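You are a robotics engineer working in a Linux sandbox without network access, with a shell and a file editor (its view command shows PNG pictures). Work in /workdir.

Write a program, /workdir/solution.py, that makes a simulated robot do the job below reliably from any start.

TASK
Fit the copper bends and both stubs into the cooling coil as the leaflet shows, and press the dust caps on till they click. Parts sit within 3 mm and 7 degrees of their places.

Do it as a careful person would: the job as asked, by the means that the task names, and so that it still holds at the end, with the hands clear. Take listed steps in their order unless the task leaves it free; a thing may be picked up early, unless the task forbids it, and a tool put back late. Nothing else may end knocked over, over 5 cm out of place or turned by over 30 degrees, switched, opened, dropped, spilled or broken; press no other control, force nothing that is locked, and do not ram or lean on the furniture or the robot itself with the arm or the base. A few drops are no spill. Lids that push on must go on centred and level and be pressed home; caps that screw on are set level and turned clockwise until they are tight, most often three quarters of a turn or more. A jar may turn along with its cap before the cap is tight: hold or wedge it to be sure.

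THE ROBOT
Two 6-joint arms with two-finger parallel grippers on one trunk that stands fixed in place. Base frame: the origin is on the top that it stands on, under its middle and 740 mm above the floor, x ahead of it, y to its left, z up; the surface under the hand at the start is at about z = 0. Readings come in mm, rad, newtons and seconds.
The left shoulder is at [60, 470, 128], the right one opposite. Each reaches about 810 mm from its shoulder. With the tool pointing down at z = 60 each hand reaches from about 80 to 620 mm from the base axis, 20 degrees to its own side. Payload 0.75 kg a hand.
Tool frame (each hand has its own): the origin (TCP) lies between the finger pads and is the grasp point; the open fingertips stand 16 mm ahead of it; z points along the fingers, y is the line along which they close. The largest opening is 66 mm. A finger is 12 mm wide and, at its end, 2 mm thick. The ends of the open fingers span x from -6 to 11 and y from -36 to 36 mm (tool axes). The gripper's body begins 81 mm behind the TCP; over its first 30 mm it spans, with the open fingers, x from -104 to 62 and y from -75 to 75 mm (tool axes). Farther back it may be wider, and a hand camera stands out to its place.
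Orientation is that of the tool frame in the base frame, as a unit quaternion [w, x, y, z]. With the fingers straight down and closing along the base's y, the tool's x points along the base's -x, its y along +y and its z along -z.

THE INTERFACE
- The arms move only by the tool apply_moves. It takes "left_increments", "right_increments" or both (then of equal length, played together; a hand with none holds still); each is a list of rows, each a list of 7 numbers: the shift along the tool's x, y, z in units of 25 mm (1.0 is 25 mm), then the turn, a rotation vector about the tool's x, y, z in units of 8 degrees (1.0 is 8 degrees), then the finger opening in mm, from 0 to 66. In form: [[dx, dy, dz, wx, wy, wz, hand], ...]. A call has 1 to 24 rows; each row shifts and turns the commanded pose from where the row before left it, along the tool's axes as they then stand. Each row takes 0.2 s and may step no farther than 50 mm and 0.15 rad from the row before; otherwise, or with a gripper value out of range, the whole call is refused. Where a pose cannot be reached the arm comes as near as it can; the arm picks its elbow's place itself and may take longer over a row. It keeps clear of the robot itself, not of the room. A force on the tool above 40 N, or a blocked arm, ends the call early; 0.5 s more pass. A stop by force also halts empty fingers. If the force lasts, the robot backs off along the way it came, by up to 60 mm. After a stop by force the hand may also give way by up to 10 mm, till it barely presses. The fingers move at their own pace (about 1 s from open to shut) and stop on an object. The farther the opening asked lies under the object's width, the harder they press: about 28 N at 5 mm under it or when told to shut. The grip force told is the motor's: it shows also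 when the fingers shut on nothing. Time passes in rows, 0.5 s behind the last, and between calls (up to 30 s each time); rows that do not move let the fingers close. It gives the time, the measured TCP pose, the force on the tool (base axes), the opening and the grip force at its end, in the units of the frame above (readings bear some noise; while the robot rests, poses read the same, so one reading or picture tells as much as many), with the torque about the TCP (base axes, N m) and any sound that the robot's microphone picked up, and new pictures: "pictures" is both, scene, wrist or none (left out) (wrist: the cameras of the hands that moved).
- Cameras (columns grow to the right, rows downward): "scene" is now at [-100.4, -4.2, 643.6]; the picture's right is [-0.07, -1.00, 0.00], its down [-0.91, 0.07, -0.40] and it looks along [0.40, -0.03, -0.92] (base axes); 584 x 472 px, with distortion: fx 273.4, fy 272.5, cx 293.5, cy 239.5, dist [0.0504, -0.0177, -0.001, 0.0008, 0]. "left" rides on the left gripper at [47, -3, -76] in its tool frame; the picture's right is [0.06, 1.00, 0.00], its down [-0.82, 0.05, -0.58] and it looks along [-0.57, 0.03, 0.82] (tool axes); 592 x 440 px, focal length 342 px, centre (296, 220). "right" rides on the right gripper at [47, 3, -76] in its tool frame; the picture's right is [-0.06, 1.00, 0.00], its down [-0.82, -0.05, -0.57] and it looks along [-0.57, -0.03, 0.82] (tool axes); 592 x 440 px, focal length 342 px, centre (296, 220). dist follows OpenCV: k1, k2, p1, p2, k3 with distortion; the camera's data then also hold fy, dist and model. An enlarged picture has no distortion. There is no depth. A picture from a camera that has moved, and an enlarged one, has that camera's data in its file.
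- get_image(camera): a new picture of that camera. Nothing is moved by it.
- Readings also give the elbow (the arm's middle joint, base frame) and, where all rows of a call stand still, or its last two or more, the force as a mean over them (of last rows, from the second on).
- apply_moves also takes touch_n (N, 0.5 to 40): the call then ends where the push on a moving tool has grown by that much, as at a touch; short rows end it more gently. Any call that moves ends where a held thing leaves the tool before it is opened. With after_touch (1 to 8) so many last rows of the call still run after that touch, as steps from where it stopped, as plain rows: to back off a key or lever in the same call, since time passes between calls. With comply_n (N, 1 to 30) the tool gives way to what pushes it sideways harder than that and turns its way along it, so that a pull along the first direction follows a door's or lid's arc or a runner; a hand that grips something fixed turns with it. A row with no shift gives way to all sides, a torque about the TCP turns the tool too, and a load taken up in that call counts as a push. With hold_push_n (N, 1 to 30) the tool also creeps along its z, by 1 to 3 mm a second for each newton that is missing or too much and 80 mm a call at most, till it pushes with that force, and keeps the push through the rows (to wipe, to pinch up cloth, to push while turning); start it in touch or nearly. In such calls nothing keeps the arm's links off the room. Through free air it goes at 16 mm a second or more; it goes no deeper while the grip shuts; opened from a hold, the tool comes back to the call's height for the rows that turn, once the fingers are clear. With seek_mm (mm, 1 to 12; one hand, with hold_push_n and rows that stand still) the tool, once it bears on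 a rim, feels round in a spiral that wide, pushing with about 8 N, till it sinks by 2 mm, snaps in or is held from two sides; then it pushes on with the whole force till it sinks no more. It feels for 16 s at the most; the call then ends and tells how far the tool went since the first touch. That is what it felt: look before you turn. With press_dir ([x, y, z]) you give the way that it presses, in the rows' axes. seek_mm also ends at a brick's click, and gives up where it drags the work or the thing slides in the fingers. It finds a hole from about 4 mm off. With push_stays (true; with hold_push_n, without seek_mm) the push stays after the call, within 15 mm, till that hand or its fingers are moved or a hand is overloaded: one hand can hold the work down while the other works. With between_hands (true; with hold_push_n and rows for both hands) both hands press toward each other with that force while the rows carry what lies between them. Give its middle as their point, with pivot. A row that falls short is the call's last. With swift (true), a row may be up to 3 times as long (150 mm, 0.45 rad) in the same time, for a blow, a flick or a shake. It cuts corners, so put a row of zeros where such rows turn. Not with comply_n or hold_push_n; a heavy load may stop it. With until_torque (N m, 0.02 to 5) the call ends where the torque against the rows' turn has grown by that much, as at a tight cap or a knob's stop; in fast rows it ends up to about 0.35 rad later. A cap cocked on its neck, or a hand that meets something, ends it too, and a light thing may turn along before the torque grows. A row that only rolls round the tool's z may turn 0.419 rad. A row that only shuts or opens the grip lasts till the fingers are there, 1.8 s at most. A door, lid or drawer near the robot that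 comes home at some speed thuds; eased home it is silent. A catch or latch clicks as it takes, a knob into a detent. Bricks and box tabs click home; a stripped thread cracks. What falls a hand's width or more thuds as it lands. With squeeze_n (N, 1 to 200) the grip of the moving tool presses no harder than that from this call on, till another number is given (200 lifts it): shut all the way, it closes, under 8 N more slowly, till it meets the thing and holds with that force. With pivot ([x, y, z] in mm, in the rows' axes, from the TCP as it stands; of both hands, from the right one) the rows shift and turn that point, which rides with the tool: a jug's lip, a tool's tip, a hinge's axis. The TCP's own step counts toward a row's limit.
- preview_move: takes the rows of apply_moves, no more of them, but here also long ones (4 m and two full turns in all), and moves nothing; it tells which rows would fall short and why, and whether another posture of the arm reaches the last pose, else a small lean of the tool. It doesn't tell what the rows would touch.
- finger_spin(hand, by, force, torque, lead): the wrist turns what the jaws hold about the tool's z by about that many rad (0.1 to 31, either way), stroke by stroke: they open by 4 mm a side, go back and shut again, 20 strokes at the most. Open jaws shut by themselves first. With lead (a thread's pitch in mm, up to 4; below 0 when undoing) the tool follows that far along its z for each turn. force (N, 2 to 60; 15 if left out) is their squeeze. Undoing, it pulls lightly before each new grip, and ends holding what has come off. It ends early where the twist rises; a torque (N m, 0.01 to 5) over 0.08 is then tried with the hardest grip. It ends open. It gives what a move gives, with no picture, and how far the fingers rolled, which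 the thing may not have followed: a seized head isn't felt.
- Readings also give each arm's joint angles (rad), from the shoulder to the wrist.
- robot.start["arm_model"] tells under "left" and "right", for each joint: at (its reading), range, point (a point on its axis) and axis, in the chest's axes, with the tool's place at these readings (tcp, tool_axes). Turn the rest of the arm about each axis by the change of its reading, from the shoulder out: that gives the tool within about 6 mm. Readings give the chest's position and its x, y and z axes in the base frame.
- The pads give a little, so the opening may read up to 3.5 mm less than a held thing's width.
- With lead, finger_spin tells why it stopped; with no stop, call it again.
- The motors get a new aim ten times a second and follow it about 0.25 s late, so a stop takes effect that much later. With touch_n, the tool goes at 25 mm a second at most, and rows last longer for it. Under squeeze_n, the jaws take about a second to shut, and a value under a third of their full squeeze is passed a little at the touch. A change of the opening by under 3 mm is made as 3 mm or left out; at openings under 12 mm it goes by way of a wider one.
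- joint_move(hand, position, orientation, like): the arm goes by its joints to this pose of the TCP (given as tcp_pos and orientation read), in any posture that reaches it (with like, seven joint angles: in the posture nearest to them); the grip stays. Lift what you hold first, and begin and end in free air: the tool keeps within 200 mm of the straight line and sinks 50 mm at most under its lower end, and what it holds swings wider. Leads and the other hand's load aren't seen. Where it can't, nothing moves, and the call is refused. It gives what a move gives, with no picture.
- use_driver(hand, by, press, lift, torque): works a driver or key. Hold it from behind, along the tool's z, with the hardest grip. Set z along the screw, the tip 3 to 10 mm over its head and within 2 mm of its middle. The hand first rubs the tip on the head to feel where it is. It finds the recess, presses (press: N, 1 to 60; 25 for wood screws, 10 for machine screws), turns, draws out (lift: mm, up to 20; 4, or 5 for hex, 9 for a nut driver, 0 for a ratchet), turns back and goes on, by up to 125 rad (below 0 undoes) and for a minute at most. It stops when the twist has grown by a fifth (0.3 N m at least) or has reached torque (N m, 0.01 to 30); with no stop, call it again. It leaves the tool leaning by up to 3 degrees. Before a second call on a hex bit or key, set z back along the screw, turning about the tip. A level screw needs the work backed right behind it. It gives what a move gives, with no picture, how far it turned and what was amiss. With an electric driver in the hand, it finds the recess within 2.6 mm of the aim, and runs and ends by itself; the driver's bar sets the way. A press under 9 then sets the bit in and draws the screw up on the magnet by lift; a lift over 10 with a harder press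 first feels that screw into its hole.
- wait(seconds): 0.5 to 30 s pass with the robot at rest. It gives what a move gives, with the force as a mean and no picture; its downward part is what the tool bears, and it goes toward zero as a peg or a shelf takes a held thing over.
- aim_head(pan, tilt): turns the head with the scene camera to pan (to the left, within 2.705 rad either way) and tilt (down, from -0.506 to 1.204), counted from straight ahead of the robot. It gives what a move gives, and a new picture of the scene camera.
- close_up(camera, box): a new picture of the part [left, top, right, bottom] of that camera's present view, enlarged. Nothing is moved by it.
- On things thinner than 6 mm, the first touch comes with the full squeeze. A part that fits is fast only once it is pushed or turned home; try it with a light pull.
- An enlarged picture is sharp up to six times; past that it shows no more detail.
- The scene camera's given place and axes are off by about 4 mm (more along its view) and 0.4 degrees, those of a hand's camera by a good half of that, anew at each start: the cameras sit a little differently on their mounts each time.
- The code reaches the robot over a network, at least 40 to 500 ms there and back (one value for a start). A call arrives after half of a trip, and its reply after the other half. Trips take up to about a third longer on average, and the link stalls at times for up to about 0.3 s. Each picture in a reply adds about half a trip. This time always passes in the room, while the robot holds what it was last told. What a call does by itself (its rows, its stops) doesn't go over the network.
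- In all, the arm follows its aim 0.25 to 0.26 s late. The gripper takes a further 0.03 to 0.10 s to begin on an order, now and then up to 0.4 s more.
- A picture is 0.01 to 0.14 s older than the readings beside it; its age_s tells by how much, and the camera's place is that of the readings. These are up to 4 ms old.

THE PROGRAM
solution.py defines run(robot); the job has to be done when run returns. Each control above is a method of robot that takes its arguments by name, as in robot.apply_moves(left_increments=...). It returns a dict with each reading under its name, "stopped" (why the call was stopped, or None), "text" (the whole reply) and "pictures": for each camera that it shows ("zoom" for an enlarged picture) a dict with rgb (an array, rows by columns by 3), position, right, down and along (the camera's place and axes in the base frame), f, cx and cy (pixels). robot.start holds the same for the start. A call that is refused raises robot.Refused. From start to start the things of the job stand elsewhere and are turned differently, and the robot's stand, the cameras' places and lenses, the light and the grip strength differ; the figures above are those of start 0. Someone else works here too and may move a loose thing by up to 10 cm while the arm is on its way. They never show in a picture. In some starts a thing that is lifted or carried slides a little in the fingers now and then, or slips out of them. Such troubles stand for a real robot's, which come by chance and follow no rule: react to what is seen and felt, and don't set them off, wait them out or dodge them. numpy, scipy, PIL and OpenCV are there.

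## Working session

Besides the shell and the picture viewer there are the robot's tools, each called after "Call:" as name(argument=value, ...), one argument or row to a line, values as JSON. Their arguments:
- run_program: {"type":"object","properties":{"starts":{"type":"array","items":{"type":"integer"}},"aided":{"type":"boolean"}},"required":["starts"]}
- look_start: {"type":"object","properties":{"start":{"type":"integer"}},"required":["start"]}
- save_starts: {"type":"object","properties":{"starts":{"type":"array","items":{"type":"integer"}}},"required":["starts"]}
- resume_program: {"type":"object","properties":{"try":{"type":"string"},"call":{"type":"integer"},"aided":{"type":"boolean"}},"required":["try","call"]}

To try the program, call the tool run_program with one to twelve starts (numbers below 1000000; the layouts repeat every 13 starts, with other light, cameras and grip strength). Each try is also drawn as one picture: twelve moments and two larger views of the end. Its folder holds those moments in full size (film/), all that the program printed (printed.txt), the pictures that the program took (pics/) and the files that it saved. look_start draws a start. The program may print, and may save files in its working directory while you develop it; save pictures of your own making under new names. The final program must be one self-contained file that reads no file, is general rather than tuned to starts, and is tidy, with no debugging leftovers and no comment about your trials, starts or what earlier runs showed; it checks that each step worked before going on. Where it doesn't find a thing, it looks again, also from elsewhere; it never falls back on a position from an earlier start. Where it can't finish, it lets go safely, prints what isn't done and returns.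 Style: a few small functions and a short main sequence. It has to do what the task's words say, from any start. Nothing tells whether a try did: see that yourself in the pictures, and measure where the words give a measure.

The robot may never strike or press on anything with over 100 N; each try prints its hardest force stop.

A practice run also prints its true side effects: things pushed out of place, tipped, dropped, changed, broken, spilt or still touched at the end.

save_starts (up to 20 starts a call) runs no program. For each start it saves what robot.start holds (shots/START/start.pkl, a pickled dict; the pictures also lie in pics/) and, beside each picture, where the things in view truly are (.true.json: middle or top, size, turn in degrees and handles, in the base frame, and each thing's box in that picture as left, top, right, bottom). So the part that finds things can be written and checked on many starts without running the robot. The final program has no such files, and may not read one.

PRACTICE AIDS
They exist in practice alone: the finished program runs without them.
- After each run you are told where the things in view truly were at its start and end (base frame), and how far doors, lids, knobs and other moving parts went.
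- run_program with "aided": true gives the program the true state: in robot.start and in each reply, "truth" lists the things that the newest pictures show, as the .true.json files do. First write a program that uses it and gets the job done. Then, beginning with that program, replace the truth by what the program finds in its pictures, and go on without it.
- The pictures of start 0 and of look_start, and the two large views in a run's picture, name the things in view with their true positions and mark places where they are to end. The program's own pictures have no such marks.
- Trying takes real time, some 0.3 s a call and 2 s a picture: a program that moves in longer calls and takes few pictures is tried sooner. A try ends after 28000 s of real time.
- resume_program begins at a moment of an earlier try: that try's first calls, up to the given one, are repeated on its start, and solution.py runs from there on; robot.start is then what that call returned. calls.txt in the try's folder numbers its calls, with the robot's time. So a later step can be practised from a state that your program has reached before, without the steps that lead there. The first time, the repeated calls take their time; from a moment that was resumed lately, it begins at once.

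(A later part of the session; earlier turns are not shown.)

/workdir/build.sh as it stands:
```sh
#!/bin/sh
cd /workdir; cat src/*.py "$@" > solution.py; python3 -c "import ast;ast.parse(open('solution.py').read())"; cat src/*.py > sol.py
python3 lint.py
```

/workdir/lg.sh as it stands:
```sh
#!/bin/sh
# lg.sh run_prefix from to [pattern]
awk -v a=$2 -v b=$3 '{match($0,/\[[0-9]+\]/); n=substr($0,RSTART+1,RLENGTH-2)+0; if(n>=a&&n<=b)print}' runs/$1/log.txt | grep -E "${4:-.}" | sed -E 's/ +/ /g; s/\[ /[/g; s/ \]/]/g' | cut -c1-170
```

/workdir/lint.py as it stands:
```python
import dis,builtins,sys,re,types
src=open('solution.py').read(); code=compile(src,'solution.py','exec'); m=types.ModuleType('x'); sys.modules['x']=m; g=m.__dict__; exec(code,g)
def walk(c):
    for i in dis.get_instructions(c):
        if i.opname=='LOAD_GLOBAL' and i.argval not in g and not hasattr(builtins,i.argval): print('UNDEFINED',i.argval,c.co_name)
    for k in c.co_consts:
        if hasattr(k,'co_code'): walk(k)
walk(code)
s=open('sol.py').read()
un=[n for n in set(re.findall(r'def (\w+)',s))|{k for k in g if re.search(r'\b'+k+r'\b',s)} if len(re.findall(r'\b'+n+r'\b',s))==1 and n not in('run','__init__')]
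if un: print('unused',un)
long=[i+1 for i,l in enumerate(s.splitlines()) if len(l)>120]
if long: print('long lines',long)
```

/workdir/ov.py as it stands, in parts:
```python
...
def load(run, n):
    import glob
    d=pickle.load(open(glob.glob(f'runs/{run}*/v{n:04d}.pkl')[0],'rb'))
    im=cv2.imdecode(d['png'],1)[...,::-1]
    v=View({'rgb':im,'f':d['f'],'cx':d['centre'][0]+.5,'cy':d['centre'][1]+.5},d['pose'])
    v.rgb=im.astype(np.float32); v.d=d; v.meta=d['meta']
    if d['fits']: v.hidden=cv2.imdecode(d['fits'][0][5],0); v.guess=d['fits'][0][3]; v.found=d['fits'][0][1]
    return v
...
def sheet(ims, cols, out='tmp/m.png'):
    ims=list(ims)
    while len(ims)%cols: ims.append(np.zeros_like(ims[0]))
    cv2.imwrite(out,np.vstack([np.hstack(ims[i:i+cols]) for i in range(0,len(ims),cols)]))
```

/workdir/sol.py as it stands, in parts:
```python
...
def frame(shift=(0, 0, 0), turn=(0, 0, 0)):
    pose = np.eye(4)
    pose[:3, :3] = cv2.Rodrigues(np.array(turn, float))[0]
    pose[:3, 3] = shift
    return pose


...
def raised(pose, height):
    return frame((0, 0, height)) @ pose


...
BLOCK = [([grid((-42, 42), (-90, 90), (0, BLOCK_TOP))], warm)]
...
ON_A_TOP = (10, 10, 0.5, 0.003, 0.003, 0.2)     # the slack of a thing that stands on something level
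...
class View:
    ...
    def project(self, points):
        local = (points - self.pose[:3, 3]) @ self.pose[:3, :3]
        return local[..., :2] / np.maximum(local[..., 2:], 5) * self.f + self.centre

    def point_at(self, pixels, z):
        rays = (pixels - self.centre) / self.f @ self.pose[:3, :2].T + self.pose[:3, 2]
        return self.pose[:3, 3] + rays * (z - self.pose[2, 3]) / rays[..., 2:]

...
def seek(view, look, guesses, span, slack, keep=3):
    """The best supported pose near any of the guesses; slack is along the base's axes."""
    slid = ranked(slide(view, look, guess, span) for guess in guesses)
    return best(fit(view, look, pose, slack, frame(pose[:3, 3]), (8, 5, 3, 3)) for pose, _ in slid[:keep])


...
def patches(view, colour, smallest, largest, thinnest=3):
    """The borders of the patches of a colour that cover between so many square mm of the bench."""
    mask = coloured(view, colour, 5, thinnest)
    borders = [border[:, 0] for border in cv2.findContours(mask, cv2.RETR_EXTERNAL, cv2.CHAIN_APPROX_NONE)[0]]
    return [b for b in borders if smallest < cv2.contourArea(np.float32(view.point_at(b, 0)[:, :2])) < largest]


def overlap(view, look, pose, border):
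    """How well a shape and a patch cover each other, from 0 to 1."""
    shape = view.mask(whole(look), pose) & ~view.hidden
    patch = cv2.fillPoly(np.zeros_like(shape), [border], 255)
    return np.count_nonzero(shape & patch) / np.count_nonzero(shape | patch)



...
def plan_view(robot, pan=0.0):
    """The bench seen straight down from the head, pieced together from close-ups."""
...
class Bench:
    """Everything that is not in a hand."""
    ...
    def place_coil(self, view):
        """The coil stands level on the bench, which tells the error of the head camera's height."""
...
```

Call:
run_program(
  starts=[43,44],
  aided=true,
)

```text
start 43: the program ran to its end; ended at 2022 s after 1138 calls; force stops 0; side effects: none; picture: runs/026_start43/film.png
truly, at the start (base frame, mm): narrow coil bend middle [224.0, 385.0, 35.0], turned -110.0 degrees; narrow coil bend middle [267.0, 370.0, 35.0], turned -110.0 degrees; narrow coil bend middle [310.0, 354.0, 35.0], turned -110.0 degrees; narrow coil bend middle [354.0, 339.0, 35.0], turned -110.0 degrees; narrow coil bend middle [192.0, -246.0, 35.0], turned -74.0 degrees; narrow coil bend middle [236.0, -234.0, 35.0], turned -74.0 degrees; wide coil bend middle [280.0, -221.0, 37.0], turned -74.0 degrees; inlet stub middle [366.0, -236.0, 36.0], turned -20.0 degrees; wide outlet stub middle [386.0, -57.0, 31.0], turned 71.0 degrees; red dust cap middle [488.0, -190.0, 9.0], turned 129.0 degrees; blue dust cap middle [322.0, -42.0, 9.0], turned 168.0 degrees; finned cooling coil middle [223.0, 74.0, 62.0], turned -90.0 degrees; leaflet middle [537.0, 101.0, 133.0], turned -97.0 degrees; drilled kitting block middle [258.0, -228.0, 10.0], turned 16.0 degrees; drilled kitting block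 middle [289.0, 362.0, 10.0], turned -20.0 degrees
truly, at the end (base frame, mm): narrow coil bend middle [201.0, 160.0, 139.0], turned -90.0 degrees; narrow coil bend middle [245.0, 140.0, 139.0], turned -90.0 degrees; narrow coil bend middle [201.0, 83.0, 139.0], turned -89.0 degrees; narrow coil bend middle [245.0, 64.0, 139.0], turned -90.0 degrees; narrow coil bend middle [245.0, -11.0, 139.0], turned -90.0 degrees; narrow coil bend middle [201.0, 8.0, 139.0], turned -90.0 degrees; wide coil bend middle [223.0, -59.0, 141.0], turned 157.0 degrees; inlet stub middle [201.0, 217.0, 148.0], turned 14.0 degrees; wide outlet stub middle [245.0, 198.0, 143.0], turned -44.0 degrees; red dust cap middle [201.0, 217.0, 181.0], turned 95.0 degrees; blue dust cap middle [392.0, 9.0, 9.0], turned 121.0 degrees; drilled kitting block middle [289.0, 362.0, 10.0], turned -20.0 degrees; drilled kitting block middle [258.0, -230.0, 10.0], turned 16.0 degrees
Looking again, because the wide bend has slipped out of the fingers.
Looking again, because the wide bend is askew in the fingers.
Looking again, because the inlet stub has slipped out of the fingers.
Looking again, because the outlet stub has slipped out of the fingers.
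Looking again, because the blue cap has slipped out of the fingers.
Looking again, because the blue cap is not as it was seen.
Looking again, because no blue cap is found within reach.
Looking again, because the blue cap is not as it was seen.
Looking again, because no blue cap is found within reach.
Looking again, because the blue cap is not as it was seen.
Looking again, because no blue cap is found within reach.
Looking again, because the blue cap is not as it was seen.
Looking again, because no blue cap is found within reach.
Not fitted: blue cap

start 44: the program ran to its end; ended at 3418 s after 1531 calls; force stops 0; side effects: none; picture: runs/026_start44/film.png
truly, at the start (base frame, mm): narrow coil bend middle [233.0, 368.0, 35.0], turned -72.0 degrees; narrow coil bend middle [277.0, 382.0, 35.0], turned -72.0 degrees; narrow coil bend middle [321.0, 396.0, 35.0], turned -72.0 degrees; narrow coil bend middle [365.0, 410.0, 35.0], turned -72.0 degrees; narrow coil bend middle [329.0, -179.0, 35.0], turned -91.0 degrees; narrow coil bend middle [375.0, -180.0, 35.0], turned -91.0 degrees; wide coil bend middle [420.0, -181.0, 37.0], turned -91.0 degrees; inlet stub middle [183.0, -173.0, 36.0], turned 140.0 degrees; wide outlet stub middle [396.0, 121.0, 31.0], turned 173.0 degrees; red dust cap middle [157.0, -4.0, 9.0], turned -173.0 degrees; blue dust cap middle [272.0, -219.0, 9.0], turned 119.0 degrees; finned cooling coil middle [273.0, 74.0, 62.0], turned -90.0 degrees; drilled kitting block middle [398.0, -181.0, 10.0], turned -1.0 degrees; drilled kitting block middle [299.0, 389.0, 10.0], turned 18.0 degrees; leaflet middle [641.0, 156.0, 133.0], turned -91.0 degrees
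truly, at the end (base frame, mm): narrow coil bend middle [295.0, 64.0, 139.0], turned -90.0 degrees; narrow coil bend middle [251.0, 160.0, 139.0], turned -89.0 degrees; narrow coil bend middle [295.0, 140.0, 139.0], turned -89.0 degrees; narrow coil bend middle [366.0, 412.0, 35.0], turned -72.0 degrees; narrow coil bend middle [251.0, 83.0, 139.0], turned -90.0 degrees; narrow coil bend middle [295.0, -12.0, 139.0], turned -90.0 degrees; wide coil bend middle [418.0, -184.0, 37.0], turned -91.0 degrees; inlet stub middle [183.0, -173.0, 36.0], turned 140.0 degrees; wide outlet stub middle [396.0, 121.0, 31.0], turned 173.0 degrees; red dust cap middle [157.0, -4.0, 9.0], turned -173.0 degrees; blue dust cap middle [272.0, -219.0, 9.0], turned 119.0 degrees; drilled kitting block middle [300.0, 390.0, 10.0], turned 18.0 degrees; drilled kitting block middle [395.0, -183.0, 10.0], turned -1.0 degrees; seal carton middle [198.0, -820.0, 9.0], turned -98.0 degrees
Looking again, because the narrow bend has slipped out of the fingers.
Looking again, because the narrow bend has slipped out of the fingers.
Looking again, because no narrow bend is found within reach.
Looking again, because no narrow bend is found within reach.
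Looking again, because no narrow bend is found within reach.
Looking again, because no narrow bend is found within reach.
Looking again, because no narrow bend is found within reach.
Looking again, because no narrow bend is found within reach.
Looking again, because no narrow bend is found within reach.
Looking again, because no narrow bend is found within reach.
Looking again, because no narrow bend is found within reach.
Not fitted: narrow bend, wide bend, inlet stub, outlet stub, red cap, blue cap
```

```bash
cd /workdir && ./build.sh && for s in 43 44; do ./lg.sh 026_start$s 0 3000 "PICK|RAISED|STOPPED" | cut -c1-160; echo; done
```

```text
[76] PICK left narrow bend [270. 367. 8.] up 1.0 cost 0.0 width 12.7 cpu 24
[115] PICK left narrow bend [356. 336. 8.] up 1.0 cost 0.0 width 12.7 cpu 26
[156] PICK right narrow bend [193. -249. 8.] up 1.0 cost 0.0 width 12.7 cpu 29
[194] PICK left narrow bend [227. 383. 8.] up 1.0 cost 0.0 width 12.7 cpu 31
[234] PICK left narrow bend [313. 352. 8.] up 1.0 cost 0.0 width 12.7 cpu 33
[268] PICK right narrow bend [237. -237. 8.] up 1.0 cost 0.0 width 12.7 cpu 36
[311] PICK right wide bend [281. -224. 8.] up 1.0 cost 0.0 width 12.7 cpu 38
[332] set_opening RAISED Trouble('the wide bend has slipped out of the fingers')
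[361] PICK right wide bend [186. -168. 8.] up -0.0 cost 14.0 width 14.7 cpu 57
[389] PICK right wide bend [395. -299. 6.] up 0.0 cost 12.0 width 14.7 cpu 60
 [401] inspect RAISED Trouble('the wide bend is askew in the fingers')
[401] pick RAISED Trouble('the wide bend is askew in the fingers')
 [406] inspect RAISED Trouble('the wide bend is askew in the fingers')
[443] PICK right wide bend [359. -298. 0.] up 1.0 cost 0.0 width 12.7 cpu 74
[483] PICK right inlet stub [367. -239. 0.] up 1.0 cost 0.0 width 12.7 cpu 82
[502] set_opening RAISED Trouble('the inlet stub has slipped out of the fingers')
[520] PICK right inlet stub [367. -245. 0.] up 1.0 cost 0.0 width 12.7 cpu 93
[551] PICK left inlet stub [79. -119. 0.] up 1.0 cost 0.0 width 12.7 cpu 96
[595] PICK left outlet stub [387. -60. 0.] up 1.0 cost 0.9 width 19.05 cpu 99
[615] set_opening RAISED Trouble('the outlet stub has slipped out of the fingers')
[632] PICK left outlet stub [389. -59. 0.] up 1.0 cost 0.9 width 19.05 cpu 105
[678] PICK right red cap [489. -194. -0.] up 1.0 cost 0.8 width 18.0 cpu 122
[708] PICK left red cap [79. -121. 0.] up 1.0 cost 0.0 width 18.0 cpu 126
[758] PICK left blue cap [323. -45. -0.] up 1.0 cost 1.6 width 24.34 cpu 155
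[783] set_opening RAISED Trouble('the blue cap has slipped out of the fingers')
[796] PICK left blue cap [395. 5. 0.] up 1.0 cost 0.0 width 24.34 cpu 161
 [800] sight RAISED Trouble('the blue cap is not as it was seen')
[800] pick RAISED Trouble('the blue cap is not as it was seen')
[884] PICK left blue cap [395. 5. 0.] up 1.0 cost 0.0 width 24.34 cpu 174
 [888] sight RAISED Trouble('the blue cap is not as it was seen')
[888] pick RAISED Trouble('the blue cap is not as it was seen')
[972] PICK left blue cap [395. 5. 0.] up 1.0 cost 0.0 width 24.34 cpu 187
 [976] sight RAISED Trouble('the blue cap is not as it was seen')
[976] pick RAISED Trouble('the blue cap is not as it was seen')
[1060] PICK left blue cap [395. 5. 0.] up 1.0 cost 0.0 width 24.34 cpu 199
 [1064] sight RAISED Trouble('the blue cap is not as it was seen')
[1064] pick RAISED Trouble('the blue cap is not as it was seen')

[72] PICK left narrow bend [319. 396. 8.] up 1.0 cost 0.0 width 12.7 cpu 25
[91] set_opening RAISED Trouble('the narrow bend has slipped out of the fingers')
[103] PICK left narrow bend [319. 397. 8.] up 1.0 cost 0.0 width 12.7 cpu 30
[132] PICK left narrow bend [232. 368. 8.] up 1.0 cost 0.0 width 12.7 cpu 32
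[167] PICK right narrow bend [376. -180. 8.] up 1.0 cost 0.0 width 12.7 cpu 34
[209] PICK left narrow bend [363. 411. 8.] up 1.0 cost 0.0 width 12.7 cpu 37
[231] set_opening RAISED Trouble('the narrow bend has slipped out of the fingers')
[362] PICK left narrow bend [274. 382. 7.] up 1.0 cost 0.0 width 12.7 cpu 71
[397] PICK right narrow bend [328. -182. 8.] up 1.0 cost 0.9 width 12.7 cpu 74
```

```bash
cd /workdir; ./lg.sh 026_start44 0 72 "spot|survey" | cut -c1-600; ./lg.sh 026_start44 231 362 "spot|survey|identify" | cut -c1-600; echo; ./lg.sh 026_start43 783 884 "spot|survey|identify|sight" | cut -c1-400; cat dev.py
```

```text
[14] spot coil [272.11 74.02 0. 0. 0. -89.72] [('narrow', 363, 410, 8), ('narrow', 319, 396, 8), ('narrow', 275, 382, 8), ('narrow', 231, 368, 8), ('wide b', 423, -181, 8
[72] spot coil [272.11 74.02 0. 0. 0. -89.72] [('narrow', 363, 410, 8), ('narrow', 319, 396, 8), ('narrow', 275, 382, 8), ('narrow', 231, 368, 8), ('wide b', 423, -181, 8
[243] spot coil [272.11 74.02 0. 0. 0. -89.72] [('wide b', 421, -184, 8), ('narrow', 328, -182, 8), ('red ca', 157, -5, 0), ('blue c', 274, -219, 0), ('outlet', 396, 122,
[255] identify narrow bend [-90. 559. 10.] 0.11 [-122. 562. 39.] tilt 87 ('narrow coil', [278.0, 383.0, 35.0], 0)
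[261] spot coil [272.11 74.02 0. 0. 0. -89.72] [('wide b', 421, -184, 8), ('narrow', 328, -182, 8), ('red ca', 157, -5, 0), ('blue c', 274, -219, 0), ('outlet', 396, 122,
[267] spot coil [272.11 74.02 0. 0. 0. -89.72] [('wide b', 421, -184, 8), ('narrow', 328, -182, 8), ('red ca', 157, -5, 0), ('blue c', 274, -219, 0), ('outlet', 396, 122,
[272] spot coil [272.11 74.02 0. 0. 0. -89.72] [('wide b', 421, -184, 8), ('narrow', 328, -182, 8), ('red ca', 157, -5, 0), ('blue c', 274, -219, 0), ('outlet', 396, 122,
[276] spot coil [272.11 74.02 0. 0. 0. -89.72] [('wide b', 421, -184, 8), ('narrow', 328, -182, 8), ('red ca', 157, -5, 0), ('blue c', 274, -219, 0), ('outlet', 396, 122,
[286] identify narrow bend [305. -226. 22.] 0.00 [309. -206. -4.] tilt 143 ('blue dust c', [272.0, -219.0, 9.0], 0)
[290] spot coil [272.11 74.02 0. 0. 0. -89.72] [('wide b', 421, -184, 8), ('narrow', 328, -182, 8), ('red ca', 157, -5, 0), ('blue c', 274, -219, 0), ('outlet', 396, 122,
[294] spot coil [272.11 74.02 0. 0. 0. -89.72] [('wide b', 421, -184, 8), ('narrow', 328, -182, 8), ('red ca', 157, -5, 0), ('blue c', 274, -219, 0), ('outlet', 396, 122,
[304] identify narrow bend [258. 334. 10.] 0.15 [275. 364. 19.] tilt 95 ('narrow coil', [278.0, 383.0, 35.0], 0)
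[307] spot coil [272.11 74.02 0. 0. 0. -89.72] [('wide b', 421, -184, 8), ('narrow', 328, -182, 8), ('red ca', 157, -5, 0), ('blue c', 274, -219, 0), ('outlet', 396, 122,
[317] identify narrow bend [231. 354. 10.] 0.30 [260. 358. 11.] tilt 174 ('narrow coil', [278.0, 383.0, 35.0], 0)
[321] spot coil [272.11 74.02 0. 0. 0. -89.72] [('wide b', 421, -184, 8), ('narrow', 328, -182, 8), ('red ca', 157, -5, 0), ('blue c', 274, -219, 0), ('outlet', 396, 122,
[324] spot coil [272.11 74.02 0. 0. 0. -89.72] [('wide b', 421, -184, 8), ('narrow', 328, -182, 8), ('red ca', 157, -5, 0), ('blue c', 274, -219, 0), ('outlet', 396, 122,
[330] spot coil [272.11 74.02 0. 0. 0. -89.72] [('wide b', 421, -184, 8), ('narrow', 328, -182, 8), ('red ca', 157, -5, 0), ('blue c', 274, -219, 0), ('outlet', 396, 122,
[339] identify narrow bend [297. 355. 10.] 0.96 [275. 382. 33.] tilt 0 ('narrow coil', [278.0, 383.0, 35.0], 0)
[342] spot coil [272.11 74.02 0. 0. 0. -89.72] [('wide b', 421, -184, 8), ('narrow', 328, -182, 8), ('red ca', 157, -5, 0), ('blue c', 274, -219, 0), ('outlet', 396, 122,
[346] spot coil [272.11 74.02 0. 0. 0. -89.72] [('wide b', 421, -184, 8), ('narrow', 328, -182, 8), ('red ca', 157, -5, 0), ('blue c', 274, -219, 0), ('outlet', 396, 122,
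[351] spot coil [272.11 74.02 0. 0. 0. -89.72] [('wide b', 421, -184, 8), ('narrow', 328, -182, 8), ('red ca', 157, -5, 0), ('blue c', 274, -219, 0), ('outlet', 396, 122,
[357] spot coil [272.11 74.02 0. 0. 0. -89.72] [('wide b', 421, -184, 8), ('narrow', 328, -182, 8), ('red ca', 157, -5, 0), ('blue c', 274, -219, 0), ('outlet', 396, 122,
[362] spot coil [272.11 74.02 0. 0. 0. -89.72] [('wide b', 421, -184, 8), ('narrow', 328, -182, 8), ('red ca', 157, -5, 0), ('blue c', 274, -219, 0), ('outlet', 396, 122,

[796] spot coil [224.74 71.43 0. -0. -0. -90.18] [('blue c', 395, 5, 0)] missing [] leads []
 [800] sight RAISED Trouble('the blue cap is not as it was seen')
[812] spot coil [224.74 71.43 0. -0. -0. -90.18] [] missing ['blue cap'] leads [[394.0, 5.0, 10.0]]
[816] spot coil [224.74 71.43 0. -0. -0. -90.18] [] missing ['blue cap'] leads [[393.0, 5.0, 10.0]]
[821] spot coil [224.74 71.43 0. -0. -0. -90.18] [] missing ['blue cap'] leads [[395.0, 8.0, 10.0]]
[825] spot coil [224.74 71.43 0. -0. -0. -90.18] [] missing ['blue cap'] leads [[391.0, 20.0, 10.0]]
[829] spot coil [224.74 71.43 0. -0. -0. -90.18] [] missing ['blue cap'] leads []
[832] spot coil [224.74 71.43 0. -0. -0. -90.18] [] missing ['blue cap'] leads []
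[836] spot coil [224.74 71.43 0. -0. -0. -90.18] [] missing ['blue cap'] leads [[277.0, 325.0, 26.0], [255.0, 319.0, 10.0]]
[848] identify blue cap [277. 325. 26.] 0.00 [260. 282. 12.] tilt 160 ('drilled kit', [289.0, 362.0, 10.0], 0)
[851] spot coil [224.74 71.43 0. -0. -0. -90.18] [] missing ['blue cap'] leads []
[855] spot coil [224.74 71.43 0. -0. -0. -90.18] [] missing ['blue cap'] leads []
[858] spot coil [224.74 71.43 0. -0. -0. -90.18] [] missing ['blue cap'] leads [[396.0, 10.0, 10.0]]
[862] spot coil [224.74 71.43 0. -0. -0. -90.18] [] missing ['blue cap'] leads [[393.0, 5.0, 10.0]]
[865] spot coil [224.74 71.43 0. -0. -0. -90.18] [] missing ['blue cap'] leads []
[869] spot coil [224.74 71.43 0. -0. -0. -90.18] [] missing ['blue cap'] leads []
[873] spot coil [224.74 71.43 0. -0. -0. -90.18] [] missing ['blue cap'] leads []
[884] spot coil [224.74 71.43 0. -0. -0. -90.18] [('blue c', 395, 5, 0)] missing [] leads []

# ======== development hooks (not part of the final program)
import pickle as _pk, time as _tm, traceback as _tb
np.set_printoptions(precision=2, suppress=True, linewidth=200)
_LOG = open('log.txt', 'w'); _VIEWS = []; _CALLS = []; _DEPTH = [0]
def L(*a):
    print('  ' * _DEPTH[0] + '[%d]' % len(_CALLS), *a, file=_LOG, flush=True)
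def tw(p):
    t = twist(p); return np.r_[t[:3], np.degrees(t[3:])]
class _Proxy:
    def __init__(s, r): s._r = r; s.start = r.start; s.Refused = r.Refused; s.last = r.start
    def __getattr__(s, n):
        def f(**k):
            r = getattr(s._r, n)(**k)
            _CALLS.append((n, k, {a: ({c: {x: y for x, y in p.items() if x != 'rgb'} for c, p in b.items()} if a == 'pictures' else b) for a, b in r.items()}))
            if 'left_tcp_pos' in r: s.last = r
            if r.get('truth'): s.truth = r['truth']
            if r.get('stopped'): L('STOPPED', r['stopped'])
            for line in r.get('text', '').splitlines():
                if any(w in line.lower() for w in ('heard', 'short')): L('TEXT', line[:200])
            return r
        return f
_fit = fit
def fit(view, look, pose, *a, **k):
    r = _fit(view, look, pose, *a, **k)
    if hasattr(view, 'fits'):
        key = sum(len(s) for s, _ in look)
        if key not in view.fits or view.fits[key][2] <= r[1] or look is COIL: view.fits[key] = (look, r[0], r[1], pose, view.pose, view.hidden.copy())
    return r
def _dc(s, memo):
    v = object.__new__(View); v.__dict__ = {k: x.copy() if isinstance(x, np.ndarray) else x for k, x in s.__dict__.items()}; return v
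View.__deepcopy__ = _dc
_view = Arm.view
def _v(s, *a, **k):
    v = _view(s, *a, **k); v.fits = {}; v.no = len(_CALLS); v.meta = dict(arm=s.name, tool=s.tool, joints=s.joints, opening=s.opening, in_hand=s.in_hand if s.part else None)
    _VIEWS.append(v)
    if len(_VIEWS) > 14: _flush(_VIEWS.pop(0))
    return v
Arm.view = _v
def _flush(v):
    im = np.ascontiguousarray(v.rgb.clip(0, 255).astype(np.uint8)[..., ::-1]); raw = cv2.imencode('.png', im)[1]; y = 18; out = []
    for look, pose, sup, guess, vp, hid in v.fits.values():
        v.pose = vp; v.hidden = hid; out.append((look, pose, sup, guess, vp, cv2.imencode('.png', hid)[1]))
        for p, col in ((guess, (255, 0, 255)), (pose, (0, 255, 0))):
            for pts, _, _ in outlines(v, look, p, 4 if p is pose else 9):
                for q in v.project(pts): cv2.circle(im, tuple(np.round(q).astype(int).tolist()), 1, col, -1)
        cv2.putText(im, '%.2f' % sup, (60, y), 0, 0.6, (0, 255, 255), 2); y += 20
    cv2.putText(im, str(v.no), (3, 18), 0, 0.6, (0, 255, 255), 2)
    cv2.imwrite('v%04d.jpg' % v.no, im)
    _pk.dump(dict(png=raw, f=v.f, centre=v.centre, pose=v.pose, fits=[(next((n for n in ('COIL',) if l is COIL), None) or [(s, t.__name__) for s, t in l], *r) for l, *r in out], meta=v.meta), open('v%04d.pkl' % v.no, 'wb'))
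def _wrap(cls, name, show=None, before=None):
    if not hasattr(cls, name): return
    o = getattr(cls, name)
    def f(s, *a, **k):
        b = before(s, *a, **k) if before else None
        _DEPTH[0] += 1
        try: r = o(s, *a, **k)
        except Exception as e:
            _DEPTH[0] -= 1; _PUSH.clear(); _LOW.clear(); L(name, 'RAISED', repr(e)); raise
        _DEPTH[0] -= 1
        if show: L(name, *show(s, r, b, *a, **k))
        return r
    setattr(cls, name, f)
_sup = lambda: ' '.join('%.2f' % f[2] for f in _VIEWS[-1].fits.values())
_wrap(Arm, 'learn_errors', lambda s, r, b, sg: (s.name, r, 'of', len(sg), 'off', np.degrees(s.errors[:9]), 'base', s.errors[9:12], 'rms', np.sqrt(np.mean([tw(inv(s.camera_at(j, s.errors) @ frame((0, 0, 150))) @ c @ frame((0, 0, 150))) ** 2 for j, c in sg], 0))))
_wrap(Arm, 'settle', lambda s, r, b, tool, within, point=(0, 0, 0): (len(_CALLS) - b, 'calls, miss', moved(s.tool, point) - moved(tool, point), tw(inv(tool) @ s.tool)[3:]), lambda s, *a, **k: len(_CALLS))
_wrap(Arm, 'set_opening', lambda s, r, b, o: (round(o, 1), '->', s.opening))
_wrap(Hand, 'travel', lambda s, r, b, g: (s.name, len(_CALLS) - b, 'calls, to', s.tool[:3, 3].round(), 'miss', s.tool[:3, 3] - s.tool_at(g)[:3, 3], 'q', g), lambda s, *a: len(_CALLS))
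_wrap(Hand, 'sight', lambda s, r, b, part, *a, **k: (part.kind.name, _sup(), 'at', part.pose[:3, 3], 'moved', part.pose[:3, 3] - b[:3, 3], tw(inv(b) @ part.pose)[3:]), lambda s, part, *a, **k: part.pose)
_wrap(Hand, 'inspect', lambda s, r, b, *a, **k: (_sup(), 'change', tw(s.in_hand @ inv(b)), 'opening', s.opening), lambda s, *a, **k: s.in_hand)
_wrap(Hand, 'sight_coil', lambda s, r, b, near, *a: (_sup(), moved(r, near) - near, tw(r)[3:]))
_wrap(Hand, 'pick', None, lambda s, part, grip: L('PICK', s.name, part.kind.name, part.pose[:3, 3].round(), 'up %.1f cost %.1f' % (part.pose[2, 2], grip.cost), 'width', grip.width, 'cpu %.0f' % _tm.process_time()))
_wrap(Bench, 'spot', lambda s, r, b, v: ('coil', tw(s.coil), [(p.kind.name[:6], *p.pose[:3, 3].round().astype(int).tolist()) for p in s.parts if not p.fitted], 'missing', [k.name for k in s.missing()], 'leads', np.round(r).tolist()))
_TG = [None]
def _st(s): return (tw(inv(_TG[0]) @ s.tool @ s.in_hand), 'F', s.robot.last[s.name + '_force'], s.opening) if _TG[0] is not None else ()
def _tgt(s, r, b, seat): _TG[0] = r; return (_sup(), (r - seat)[:3, 3])
_wrap(Hand, 'sight_seat', _tgt)
_wrap(Hand, 'set_down', None, lambda s, spot: _TG.__setitem__(0, spot))
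_wrap(Arm, 'dip', lambda s, r, b, d: _st(s))
_play = Arm.play
def _pl(s, aims):
    _play(s, aims)
    if _PUSH: L('  push', moved(s.tool, _PUSH[1]) - moved(*_PUSH), 'F', s.robot.last[s.name + '_force'])
    if _LOW: L('  low', *_st(s))
Arm.play = _pl; _PUSH = []; _LOW = []
_wrap(Arm, 'push', lambda s, r, b, *a: (_PUSH.clear(), s.clicked), lambda s, t, p, m: _PUSH.extend([t, p]))
_wrap(Hand, 'lower', lambda s, r, b, *a: (_LOW.clear(), r)[1:], lambda s, *a: _LOW.append(1))
def _truth(s, pose):
    T = getattr(s.robot, '__dict__', {}).get('truth')
    if T: t = min(T, key=lambda t: norm(np.array(t['centre']) - pose[:3, 3] - (0, 0, 15))); return [t[k] for k in ('name', 'centre', 'yaw', 'tilt', 'foot_top_z')]
_wrap(Hand, 'sight_fitted', lambda s, r, b, part: (part.kind.name, _sup(), tw(inv(r[1]) @ r[0]), _truth(s, part.pose)))
_wrap(Hand, 'press_home', lambda s, r, b, part: ('=====', part.kind.name, _truth(s, part.pose)))
_ident = Bench.identify
def _id(s, views, kind, place):
    r = _ident(s, views, kind, place); T = getattr(_ROBOT[0], '__dict__', {}).get('truth') or []
    c = moved(r[0], (0, 0, kind.height / 2)); t = min(T, key=lambda t: norm(t['centre'] - c), default=None)
    L('identify', kind.name, np.round(place), '%.2f' % r[1], c.round(), 'tilt %d' % np.degrees(np.arccos(r[0][2, 2])), t and (t['name'][:11], t['centre'], t['tilt']))
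    _pk.dump(dict(coil=s.coil, leaflet=s.leaflet, blocks=s.blocks, parts=[(p.kind.name, p.pose) for p in s.parts], views=[v.no for v in views], place=place, truth=T, missing=[k.name for k in s.missing()]), open('id%04d.pkl' % views[-1].no, 'wb'))
    return r
Bench.identify = _id; _ROBOT = [None]
def dev(main):
    def run(robot):
        try: _ROBOT[0] = _Proxy(robot); main(_ROBOT[0])
        except Exception: L(_tb.format_exc()); raise
        finally:
            while _VIEWS: _flush(_VIEWS.pop(0))
            _pk.dump((_CALLS, {k: v for k, v in robot.start.items() if k != 'pictures'}), open('calls.pkl', 'wb'))
    return run
```

```bash
cd /workdir && ./lg.sh 026_start44 100 104 "spot" | cut -c1-900; grep -n "^ *\[243\]" runs/026_start44/log.txt | cut -c1-900; cat s4.py; cat d1.py | head -40; ls runs/026_start44/pics | sed -n 1,12p; ls runs/026_start44/pics | grep -E "^(23[0-9]|24[0-4])"
```

```text
[103] spot coil [272.11 74.02 0. 0. 0. -89.72] [('narrow', 363, 411, 8), ('narrow', 319, 397, 8), ('narrow', 276, 382, 8), ('narrow', 232, 368, 8), ('wide b', 423, -181, 
156:[243] spot coil [272.11  74.02   0.     0.     0.   -89.72] [('wide b', 421, -184, 8), ('narrow', 328, -182, 8), ('red ca', 157, -5, 0), ('blue c', 274, -219, 0), ('outlet', 396, 122, 0), ('inlet ', 183, -173, 0)] missing ['narrow bend', 'narrow bend'] leads [[-90.0, 559.0, 10.0]]
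"""survey on the saved tiles of all layouts"""
import sol,time,sys,pickle,json,glob
from ov import *
class R:
    def __init__(s,T): s.T=T
    def aim_head(s,**k): s.i=0; return {'pictures':{'scene':s.T[0]}}
    def close_up(s,**k): s.i+=1; return {'pictures':{'zoom':s.T[[0,1,3,2,4,6,5,7,9,8][s.i]]}}
for i in range(12):
    T=pickle.load(open(f'runs/008_start{i}/tiles.pkl','rb')); t0=time.time()
    v=plan_view(R(T)); b=Bench(); leads=b.survey(v)
    print(i,'%.1fs'%(time.time()-t0),'leaflet',b.leaflet is not None,'blocks',len(b.blocks),'missing',[k.name for k in b.missing()],'leads',np.round(leads).tolist())
"""offline: survey on drop runs"""
import glob,sys
from ov import *
def scene(d):
    D=pickle.load(open(d+'/drop.pkl','rb'))
    v=View({'rgb':D['rgb'],'f':D['f'],'cx':D['centre'][0]+.5,'cy':D['centre'][1]+.5},D['pose']); v.rgb=D['rgb'].astype(np.float32)
    b=Bench(); b.coil=D['coil']; b.height_error=D['height_error']
    s=b.survey(v); return D,v,b,s
if __name__=='__main__':
  ims=[]
  for d in sorted(glob.glob('runs/019*')):
    D,v,b,s=scene(d)
    T=[t for t in D['truth'] if any(w in t['name'] for w in ('bend','stub','cap'))]
    def near(p):
        t=min(T,key=lambda t:norm(t['centre']-np.array(p))); return '%s z%d t%d d%d'%(t['name'][:3],t['centre'][2],t['tilt'],norm(t['centre']-np.array(p)))
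    print(d[-2:],'blocks',len(b.blocks),'FOUND',[p.kind.name[:3]+':'+near(moved(p.pose,(0,0,p.kind.height/2))) for p in b.parts],'\n  SUSP',[near(p) for p in dict.fromkeys(s)])
    im=np.ascontiguousarray(v.rgb.clip(0,255).astype(np.uint8)[...,::-1]); im[v.hidden>0]//=2
    for c in (is_brown,is_red,is_blue): cv2.drawContours(im,[x[:,None] for x in patches(v,c,120,4500)],-1,(0,255,0),1)
    ims.append(im[250:850,130:1180])
  sheet([cv2.resize(i,None,fx=.85,fy=.85,interpolation=cv2.INTER_AREA) for i in ims],2)
000_left.json
000_left.png
000_right.json
000_right.png
000_scene.json
000_scene.png
007_scene.json
007_scene.png
008_zoom.json
008_zoom.png
009_zoom.json
009_zoom.png
238_right.json
238_right.png
239_zoom.json
239_zoom.png
```

```bash
cd /workdir && cat src/b_vision.py
```

```text
# ---------------------------------------------------------------- fitting outlines to pictures

ON_A_TOP = (10, 10, 0.5, 0.003, 0.003, 0.2)     # the slack of a thing that stands on something level
SHIFTS = grid(range(-10, 11), range(-10, 11))


class View:
    """A picture without distortion, the pose of its camera, and a mask of what to ignore."""

    def __init__(self, picture, pose=None):
        self.rgb = cv2.GaussianBlur(picture["rgb"].astype(np.float32), (0, 0), 0.8)
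        self.f = picture["f"]
        self.centre = np.array([picture["cx"], picture["cy"]]) - 0.5
        self.size = np.array(self.rgb.shape[1::-1])
        self.hidden = np.pad(np.zeros(self.size[::-1] - 6, np.uint8), 3, constant_values=255)
        if pose is None:
            axes = Rotation.from_matrix(np.c_[picture["right"], picture["down"], picture["along"]])
            pose = frame(picture["position"], axes.as_rotvec())
        self.pose = pose

    def balanced(self):
        """Take out the light's colour cast, judging by what is nearly grey."""
        is_grey = (abs(ruddy(self.rgb) + cool(self.rgb)) < 0.06) & (abs(warm(self.rgb)) < 0.25)
        grey = self.rgb[is_grey].sum(0, float) + 1
        self.rgb *= grey.mean() / grey
        return self

    def project(self, points):
        local = (points - self.pose[:3, 3]) @ self.pose[:3, :3]
        return local[..., :2] / np.maximum(local[..., 2:], 5) * self.f + self.centre

    def point_at(self, pixels, z):
        rays = (pixels - self.centre) / self.f @ self.pose[:3, :2].T + self.pose[:3, 2]
        return self.pose[:3, 3] + rays * (z - self.pose[2, 3]) / rays[..., 2:]

    def scale(self, points):
        """Pixels per mm at these points."""
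        return self.f / np.maximum((points - self.pose[:3, 3]) @ self.pose[:3, 2], 5)

    def mask(self, shape, pose):
        mask = np.zeros_like(self.hidden)
        for piece in shape:
            corners = np.round(self.project(moved(pose, piece)) * 16).astype(np.int32)
            cv2.fillConvexPoly(mask, cv2.convexHull(corners), 255, shift=4)
        return mask

    def hide(self, shape, pose, margin=2):
        self.hidden |= grown(self.mask(shape, pose), margin)

    def box_round(self, points, margin, most_zoom):
        """The box for a close-up of these points."""
        pixels = np.clip(self.project(points), 0, self.size)
        low, high = pixels.min(0) - margin, pixels.max(0) + margin
        half = self.size * np.clip(((high - low) / self.size).max(), 1 / most_zoom, 1) / 2
        middle = np.clip((low + high) / 2, half, self.size - half)
        return np.round(np.r_[middle - half, middle + half]).astype(int).tolist()


def grown(mask, margin):
    return cv2.dilate(mask, np.ones((2 * margin + 1, 2 * margin + 1), np.uint8))


def sample(image, pixels):
    pixels = pixels.astype(np.float32)
    return cv2.remap(image, pixels[..., 0], pixels[..., 1], cv2.INTER_LINEAR, borderMode=cv2.BORDER_REPLICATE)


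def outlines(view, look, pose, spacing):
    """For each layer in sight: points of its outline, their outward normals in the picture, its tint."""
    covered = view.hidden.copy()
    for shape, tint in look:
        level = shape[0][0, 2]
        if np.ptp(shape[0][:, 2]) == 0 and ((inv(pose) @ view.pose)[2, 3] < level) == (level > 0):
            continue    # a flat top or bottom, seen from behind
        if tint is pale and pose[2, 2] < 0.7:
            continue    # turned away from the light
        hulls = [moved(pose, piece) for piece in shape]
        hulls = [h[cv2.convexHull(view.project(h).astype(np.float32), returnPoints=False)[:, 0]] for h in hulls]
        heads, tails = np.vstack(hulls), np.vstack([np.roll(h, -1, 0) for h in hulls])
        sides = view.project(tails) - view.project(heads)
        lengths = norm(sides, axis=1) + 1e-9
        ends = np.cumsum(lengths)
        along = np.arange(0, ends[-1], max(spacing, ends[-1] / 30000))
        side = np.searchsorted(ends, along)
        points = tails[side] + (heads - tails)[side] * ((ends[side] - along) / lengths[side])[:, None]
        normals = sides[side, ::-1] * (1, -1) / lengths[side, None]
        own = view.mask(shape, pose)
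        free = sample(own | covered, (view.project(points) + 1.5 * normals)[None])[0] < 64
        covered |= grown(own, 2)
        if free.any():
            yield points[free], normals[free], tint


def edge_offsets(view, points, normals, tint, reach):
    """How far outside each outline point the picture's edge lies, in pixels; NaN for no edge.

    Shiny metal mirrors its surroundings, so an edge where the tint doesn't fall counts too, but less.
    """
    steps = np.arange(-reach - 2.0, reach + 3)
    pixels = view.project(points)[:, None] + normals[:, None] * steps[:, None]
    left, right = (sample(view.rgb, pixels + normals[:, None, ::-1] * (side, -side)) for side in (1, -1))
    colours = (left + right) / 2
    slope = norm(colours[:, 2:] - colours[:, :-2], axis=2)
    before, here, after = slope[:, :-2], slope[:, 1:-1], slope[:, 2:]
    inside, outside = colours[:, :-4], colours[:, 4:]
    fall, contrast = tint(inside) - tint(outside), norm(np.log((inside + 12) / (outside + 12)), axis=2)
    is_edge = (here >= before) & (here > after) & (here > 3 + 1.5 * norm(left - right, axis=2)[:, 2:-2])
    strength = np.clip(fall, 0, 0.5) + np.minimum(contrast, 0.6) / 5
    merit = (is_edge & (strength > 0.06)) * strength * np.exp(-0.85 * (steps[2:-2] / reach) ** 2)
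    offsets = steps[2:-2] + (before - after) / np.minimum(before - 2 * here + after, -1e-6) / 2
    chosen = np.arange(len(points)), merit.argmax(1)
    return np.where(merit[chosen] > 0, offsets[chosen], np.nan)


def edge_table(view, look, placed, state, reach):
    """A row for each outline point: how far off its edge lies, how far it may, and how it moves with the state."""
    pose = placed(state)
    nudges = [placed(state + nudge) @ inv(pose) for nudge in np.eye(7)[:6] * 1e-4]
    table = [np.zeros((0, 9))]
    for points, normals, tint in outlines(view, look, pose, 3):
        offsets = np.nan_to_num(edge_offsets(view, points, normals, tint, reach), nan=1e3) - state[6]
        shifts = view.project(np.array([moved(nudge, points) for nudge in nudges])) - view.project(points)
        tolerances = np.maximum(1.3, 0.3 * view.scale(points))
        table.append(np.c_[offsets, tolerances, (shifts * normals).sum(2).T * 1e4, np.ones(len(points))])
    return np.vstack(table)


def fit(views, look, pose, slack, pivot=None, reaches=(12, 8, 5, 3), start=None):
    """Refine a pose in one view or several. slack gives its six uncertainties about the pivot, or about itself.

    The search may start elsewhere. Returns the pose and its support: the share of the outline that lies on edges.
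    """
    pivot = pose if pivot is None else pivot
    prior = np.r_[slack, 0.5] ** -2.0   # the seventh unknown is how much blur swells the outline
    state = np.zeros(7) if start is None else np.r_[twist(inv(pivot) @ start @ inv(pose) @ pivot), 0]

    def placed(x):
        return pivot @ frame(x[:3], x[3:6]) @ inv(pivot) @ pose

    for reach in reaches:
        table = np.vstack([edge_table(view, look, placed, state, reach) for view in np.atleast_1d(views)])
        if len(table) < 10:
            return pose, 0.0
        offsets, tolerances, rates, step = table[:, 0], table[:, 1], table[:, 2:], np.zeros(7)
        for spread in np.geomspace(reach, max(0.8, reach / 5), 5):
            weights = (1 + ((offsets - rates @ step) / spread) ** 2) ** -2 * min(1, 100 / len(table)) / spread ** 2
            step = np.linalg.solve(rates.T @ (rates * weights[:, None]) + np.diag(prior),
                                   rates.T @ (weights * offsets) - prior * state)
        state += step
    return placed(state), np.mean(abs(offsets - rates @ step) < tolerances)


def slide(view, look, pose, span):
    """Shift a pose level, by up to span pixels, to where its outline shows most. Returns it and a score."""
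    stride = max(1.0, span / 20)
    shifts = grid(*[np.arange(-span, span + 1, stride)] * 2)
    score, seen = np.zeros(len(shifts)), []
    for points, normals, tint in outlines(view, look, pose, 5):
        pixels, out = view.project(points)[:, None] + shifts, (1 + stride) * normals[:, None]
        fall = tint(sample(view.rgb, pixels - out)) - tint(sample(view.rgb, pixels + out))
        score += (np.clip(fall, -0.2, 0.5) * (sample(view.hidden, pixels) == 0)).sum(0)
        seen.extend(points)
    if not seen:
        return pose, 0.0
    middle = np.mean(seen, 0)
    found = view.point_at(view.project(middle) + shifts[score.argmax()], middle[2])
    return frame(found - middle) @ pose, score.max() / (len(seen) + 5)


def cover(views, evidence, shape, pose):
    """Shift a pose by up to 25 mm to where the shape covers the most evidence in all views. Returns it and a score."""
    planes, levels, score = [], [], 0
    for view, weights in zip(views, evidence):
        stride = int(2.5 * view.scale(pose[:3, 3]) + 1)
        shifts = SHIFTS * stride
        pixels = np.vstack([(0, 0), np.argwhere(view.mask(shape, pose)[::stride, ::stride].T) * stride])
        covered = sample(weights, pixels[:, None] + shifts).sum(0)
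        x, y = (view.project(pose[:3, 3]) + shifts[covered.argmax()] - view.centre) / view.f
        planes.append(np.array([(1, 0, -x), (0, 1, -y)]) @ view.pose[:3, :3].T)
        levels.extend(planes[-1] @ view.pose[:3, 3])
        score += covered.max()
    return frame(np.linalg.pinv(np.vstack(planes)) @ levels - pose[:3, 3]) @ pose, score


def ranked(findings):
    """Some (..., score) tuples, the best first."""
    return sorted(findings, key=lambda finding: -finding[-1])


def best(findings):
    return max(findings, key=lambda finding: finding[-1], default=(None, 0.0))


def seek(view, look, guesses, span, slack, keep=3):
    """The best supported pose near any of the guesses; slack is along the base's axes."""
    slid = ranked(slide(view, look, guess, span) for guess in guesses)
    return best(fit(view, look, pose, slack, frame(pose[:3, 3]), (8, 5, 3, 3)) for pose, _ in slid[:keep])


def coloured(view, colour, widest_gap, thinnest):
    """A mask of what has a colour, with small gaps closed and thin lines left out."""
    mask = (colour(view.rgb) & (view.hidden == 0)).astype(np.uint8)
    for operation, size in ((cv2.MORPH_CLOSE, widest_gap), (cv2.MORPH_OPEN, thinnest)):
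        mask = cv2.morphologyEx(mask, operation, cv2.getStructuringElement(cv2.MORPH_ELLIPSE, (size, size)))
    return mask


def patches(view, colour, smallest, largest, thinnest=3):
    """The borders of the patches of a colour that cover between so many square mm of the bench."""
    mask = coloured(view, colour, 5, thinnest)
    borders = [border[:, 0] for border in cv2.findContours(mask, cv2.RETR_EXTERNAL, cv2.CHAIN_APPROX_NONE)[0]]
    return [b for b in borders if smallest < cv2.contourArea(np.float32(view.point_at(b, 0)[:, :2])) < largest]


def overlap(view, look, pose, border):
    """How well a shape and a patch cover each other, from 0 to 1."""
    shape = view.mask(whole(look), pose) & ~view.hidden
    patch = cv2.fillPoly(np.zeros_like(shape), [border], 255)
    return np.count_nonzero(shape & patch) / np.count_nonzero(shape | patch)
```

```bash
cd /workdir && ls runs/026_start44/pics | grep scene.png | tr '\n' ' '; ls runs/026_start44/pics | wc -l; cat > s6.py <<'E'
"""replay a survey from a run's saved pictures"""
import sys,json,glob,os
from ov import *
from PIL import Image
def pic(path):
    j=json.load(open(path+'.json')); j['rgb']=np.array(Image.open(path+'.png').convert('RGB')); return j
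class R:
    def __init__(s,run,n): s.d='runs/%s/pics/'%run; s.n=n
    def aim_head(s,**k): return {'pictures':{'scene':pic(s.d+'%03d_scene'%s.n)}}
    def close_up(s,**k): s.n+=1; return {'pictures':{'zoom':pic(s.d+'%03d_zoom'%s.n)}}
def surveys(run):
    ns=sorted(int(os.path.basename(p).split('_')[0]) for p in glob.glob('runs/%s/pics/*_scene.png'%run))
    return [n for n in ns if n and os.path.exists('runs/%s/pics/%03d_zoom.png'%(run,n+9))]
E
cat runs/026_start44/pics/008_zoom.json | head -c 600; cat ov.py
```

```text
000_scene.png 007_scene.png 080_scene.png 1043_scene.png 115_scene.png 1184_scene.png 1327_scene.png 1471_scene.png 269_scene.png 492_scene.png 629_scene.png 752_scene.png 895_scene.png 970
{"position": [-103.8, 0.1, 640.9], "right": [0.0012, -1.0, 0.0], "down": [-0.9325, -0.0012, -0.3611], "along": [0.3611, 0.0004, -0.9325], "f": 770.8, "cx": -196.4, "cy": 24.4, "age_s": 0.098}"""offline helpers for saved views"""
import pickle, cv2, numpy as np, importlib
import sol
from sol import *
np.set_printoptions(precision=2, suppress=True, linewidth=200)
def tw(p):
    t = twist(p); return np.r_[t[:3], np.degrees(t[3:])]
def load(run, n):
    import glob
    d=pickle.load(open(glob.glob(f'runs/{run}*/v{n:04d}.pkl')[0],'rb'))
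    im=cv2.imdecode(d['png'],1)[...,::-1]
    v=View({'rgb':im,'f':d['f'],'cx':d['centre'][0]+.5,'cy':d['centre'][1]+.5},d['pose'])
    v.rgb=im.astype(np.float32); v.d=d; v.meta=d['meta']
    if d['fits']: v.hidden=cv2.imdecode(d['fits'][0][5],0); v.guess=d['fits'][0][3]; v.found=d['fits'][0][1]
    return v
def draw(v, items, text='', zoom=1):
    im=np.ascontiguousarray(v.rgb.clip(0,255).astype(np.uint8)[...,::-1])
    im=cv2.resize(im,None,fx=zoom,fy=zoom,interpolation=cv2.INTER_CUBIC)
    for look,pose,col in items:
        for pts,_,_ in outlines(v,look,pose,4):
            for q in v.project(pts): cv2.circle(im,tuple(np.round((q+.5)*zoom-.5).astype(int).tolist()),1,col,-1)
    cv2.putText(im,text,(3,18),0,0.6,(0,255,255),2)
    return im
def sheet(ims, cols, out='tmp/m.png'):
    ims=list(ims)
    while len(ims)%cols: ims.append(np.zeros_like(ims[0]))
    cv2.imwrite(out,np.vstack([np.hstack(ims[i:i+cols]) for i in range(0,len(ims),cols)]))
```

```bash
cd /workdir && OMP_NUM_THREADS=1 python3 - <<'E'
from s6 import *
run='026_start44'; ims=[]
for n in surveys(run):
    v=plan_view(R(run,n)); b=Bench(); b.place_coil(v); v.pose=raised(v.pose,-b.height_error)
    out=[]
    for border in patches(v,is_brown,4000,40000,31):
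        area=cv2.contourArea(np.float32(v.point_at(border,0)[:,:2]))
        (x, y), (ac, al), degrees = cv2.minAreaRect(v.point_at(border, 12)[:, :2].astype(np.float32))
        yaw = np.radians(degrees + 90 * (ac > al))
        pose, support = seek(v, BLOCK, [frame((x, y, 0), (0, 0, yaw + d)) for d in (-0.1, 0, 0.1)], 15, ON_A_TOP)
        out.append((int(x),int(y),int(area),round(support,2),round(overlap(v,BLOCK,pose,border),2)))
    print(n,out)
    if n in (7,269,492,629):
        im=np.ascontiguousarray(v.rgb.clip(0,255).astype(np.uint8)[...,::-1])
        cv2.drawContours(im,[x[:,None] for x in patches(v,is_brown,100,40000,31)],-1,(0,255,0),1)
        c=v.project(np.array([300,390,10.])).astype(int)
        ims.append(im[c[1]-200:c[1]+200,max(c[0]-200,0):max(c[0]-200,0)+400])
sheet(ims,4)
E
```

```text
7 [(292, 386, 14514, np.float64(0.87), np.float64(0.8)), (398, -181, 16508, np.float64(0.94), np.float64(0.92))]
80 [(292, 386, 14506, np.float64(0.88), np.float64(0.8)), (398, -180, 16504, np.float64(0.93), np.float64(0.92))]
115 [(292, 386, 14504, np.float64(0.86), np.float64(0.79)), (398, -181, 16503, np.float64(0.93), np.float64(0.92))]
269 [(269, 379, 7246, np.float64(0.74), np.float64(0.4)), (396, -183, 16140, np.float64(0.94), np.float64(0.9))]
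492 [(268, 379, 5303, np.float64(0.75), np.float64(0.29)), (404, -183, 14516, np.float64(0.94), np.float64(0.81))]
629 [(268, 378, 5324, np.float64(0.74), np.float64(0.3)), (404, -183, 14503, np.float64(0.95), np.float64(0.81))]
752 [(268, 378, 5353, np.float64(0.74), np.float64(0.3)), (404, -183, 14491, np.float64(0.95), np.float64(0.81))]
895 [(268, 378, 5274, np.float64(0.74), np.float64(0.29)), (404, -183, 14497, np.float64(0.95), np.float64(0.81))]
1043 [(268, 378, 5334, np.float64(0.74), np.float64(0.3)), (404, -183, 14548, np.float64(0.95), np.float64(0.81))]
1184 [(268, 378, 5310, np.float64(0.74), np.float64(0.3)), (404, -183, 14600, np.float64(0.94), np.float64(0.82))]
1327 [(268, 378, 5280, np.float64(0.74), np.float64(0.29)), (404, -183, 14494, np.float64(0.95), np.float64(0.81))]
1471 [(268, 378, 5266, np.float64(0.75), np.float64(0.29)), (404, -183, 14534, np.float64(0.94), np.float64(0.81))]
```

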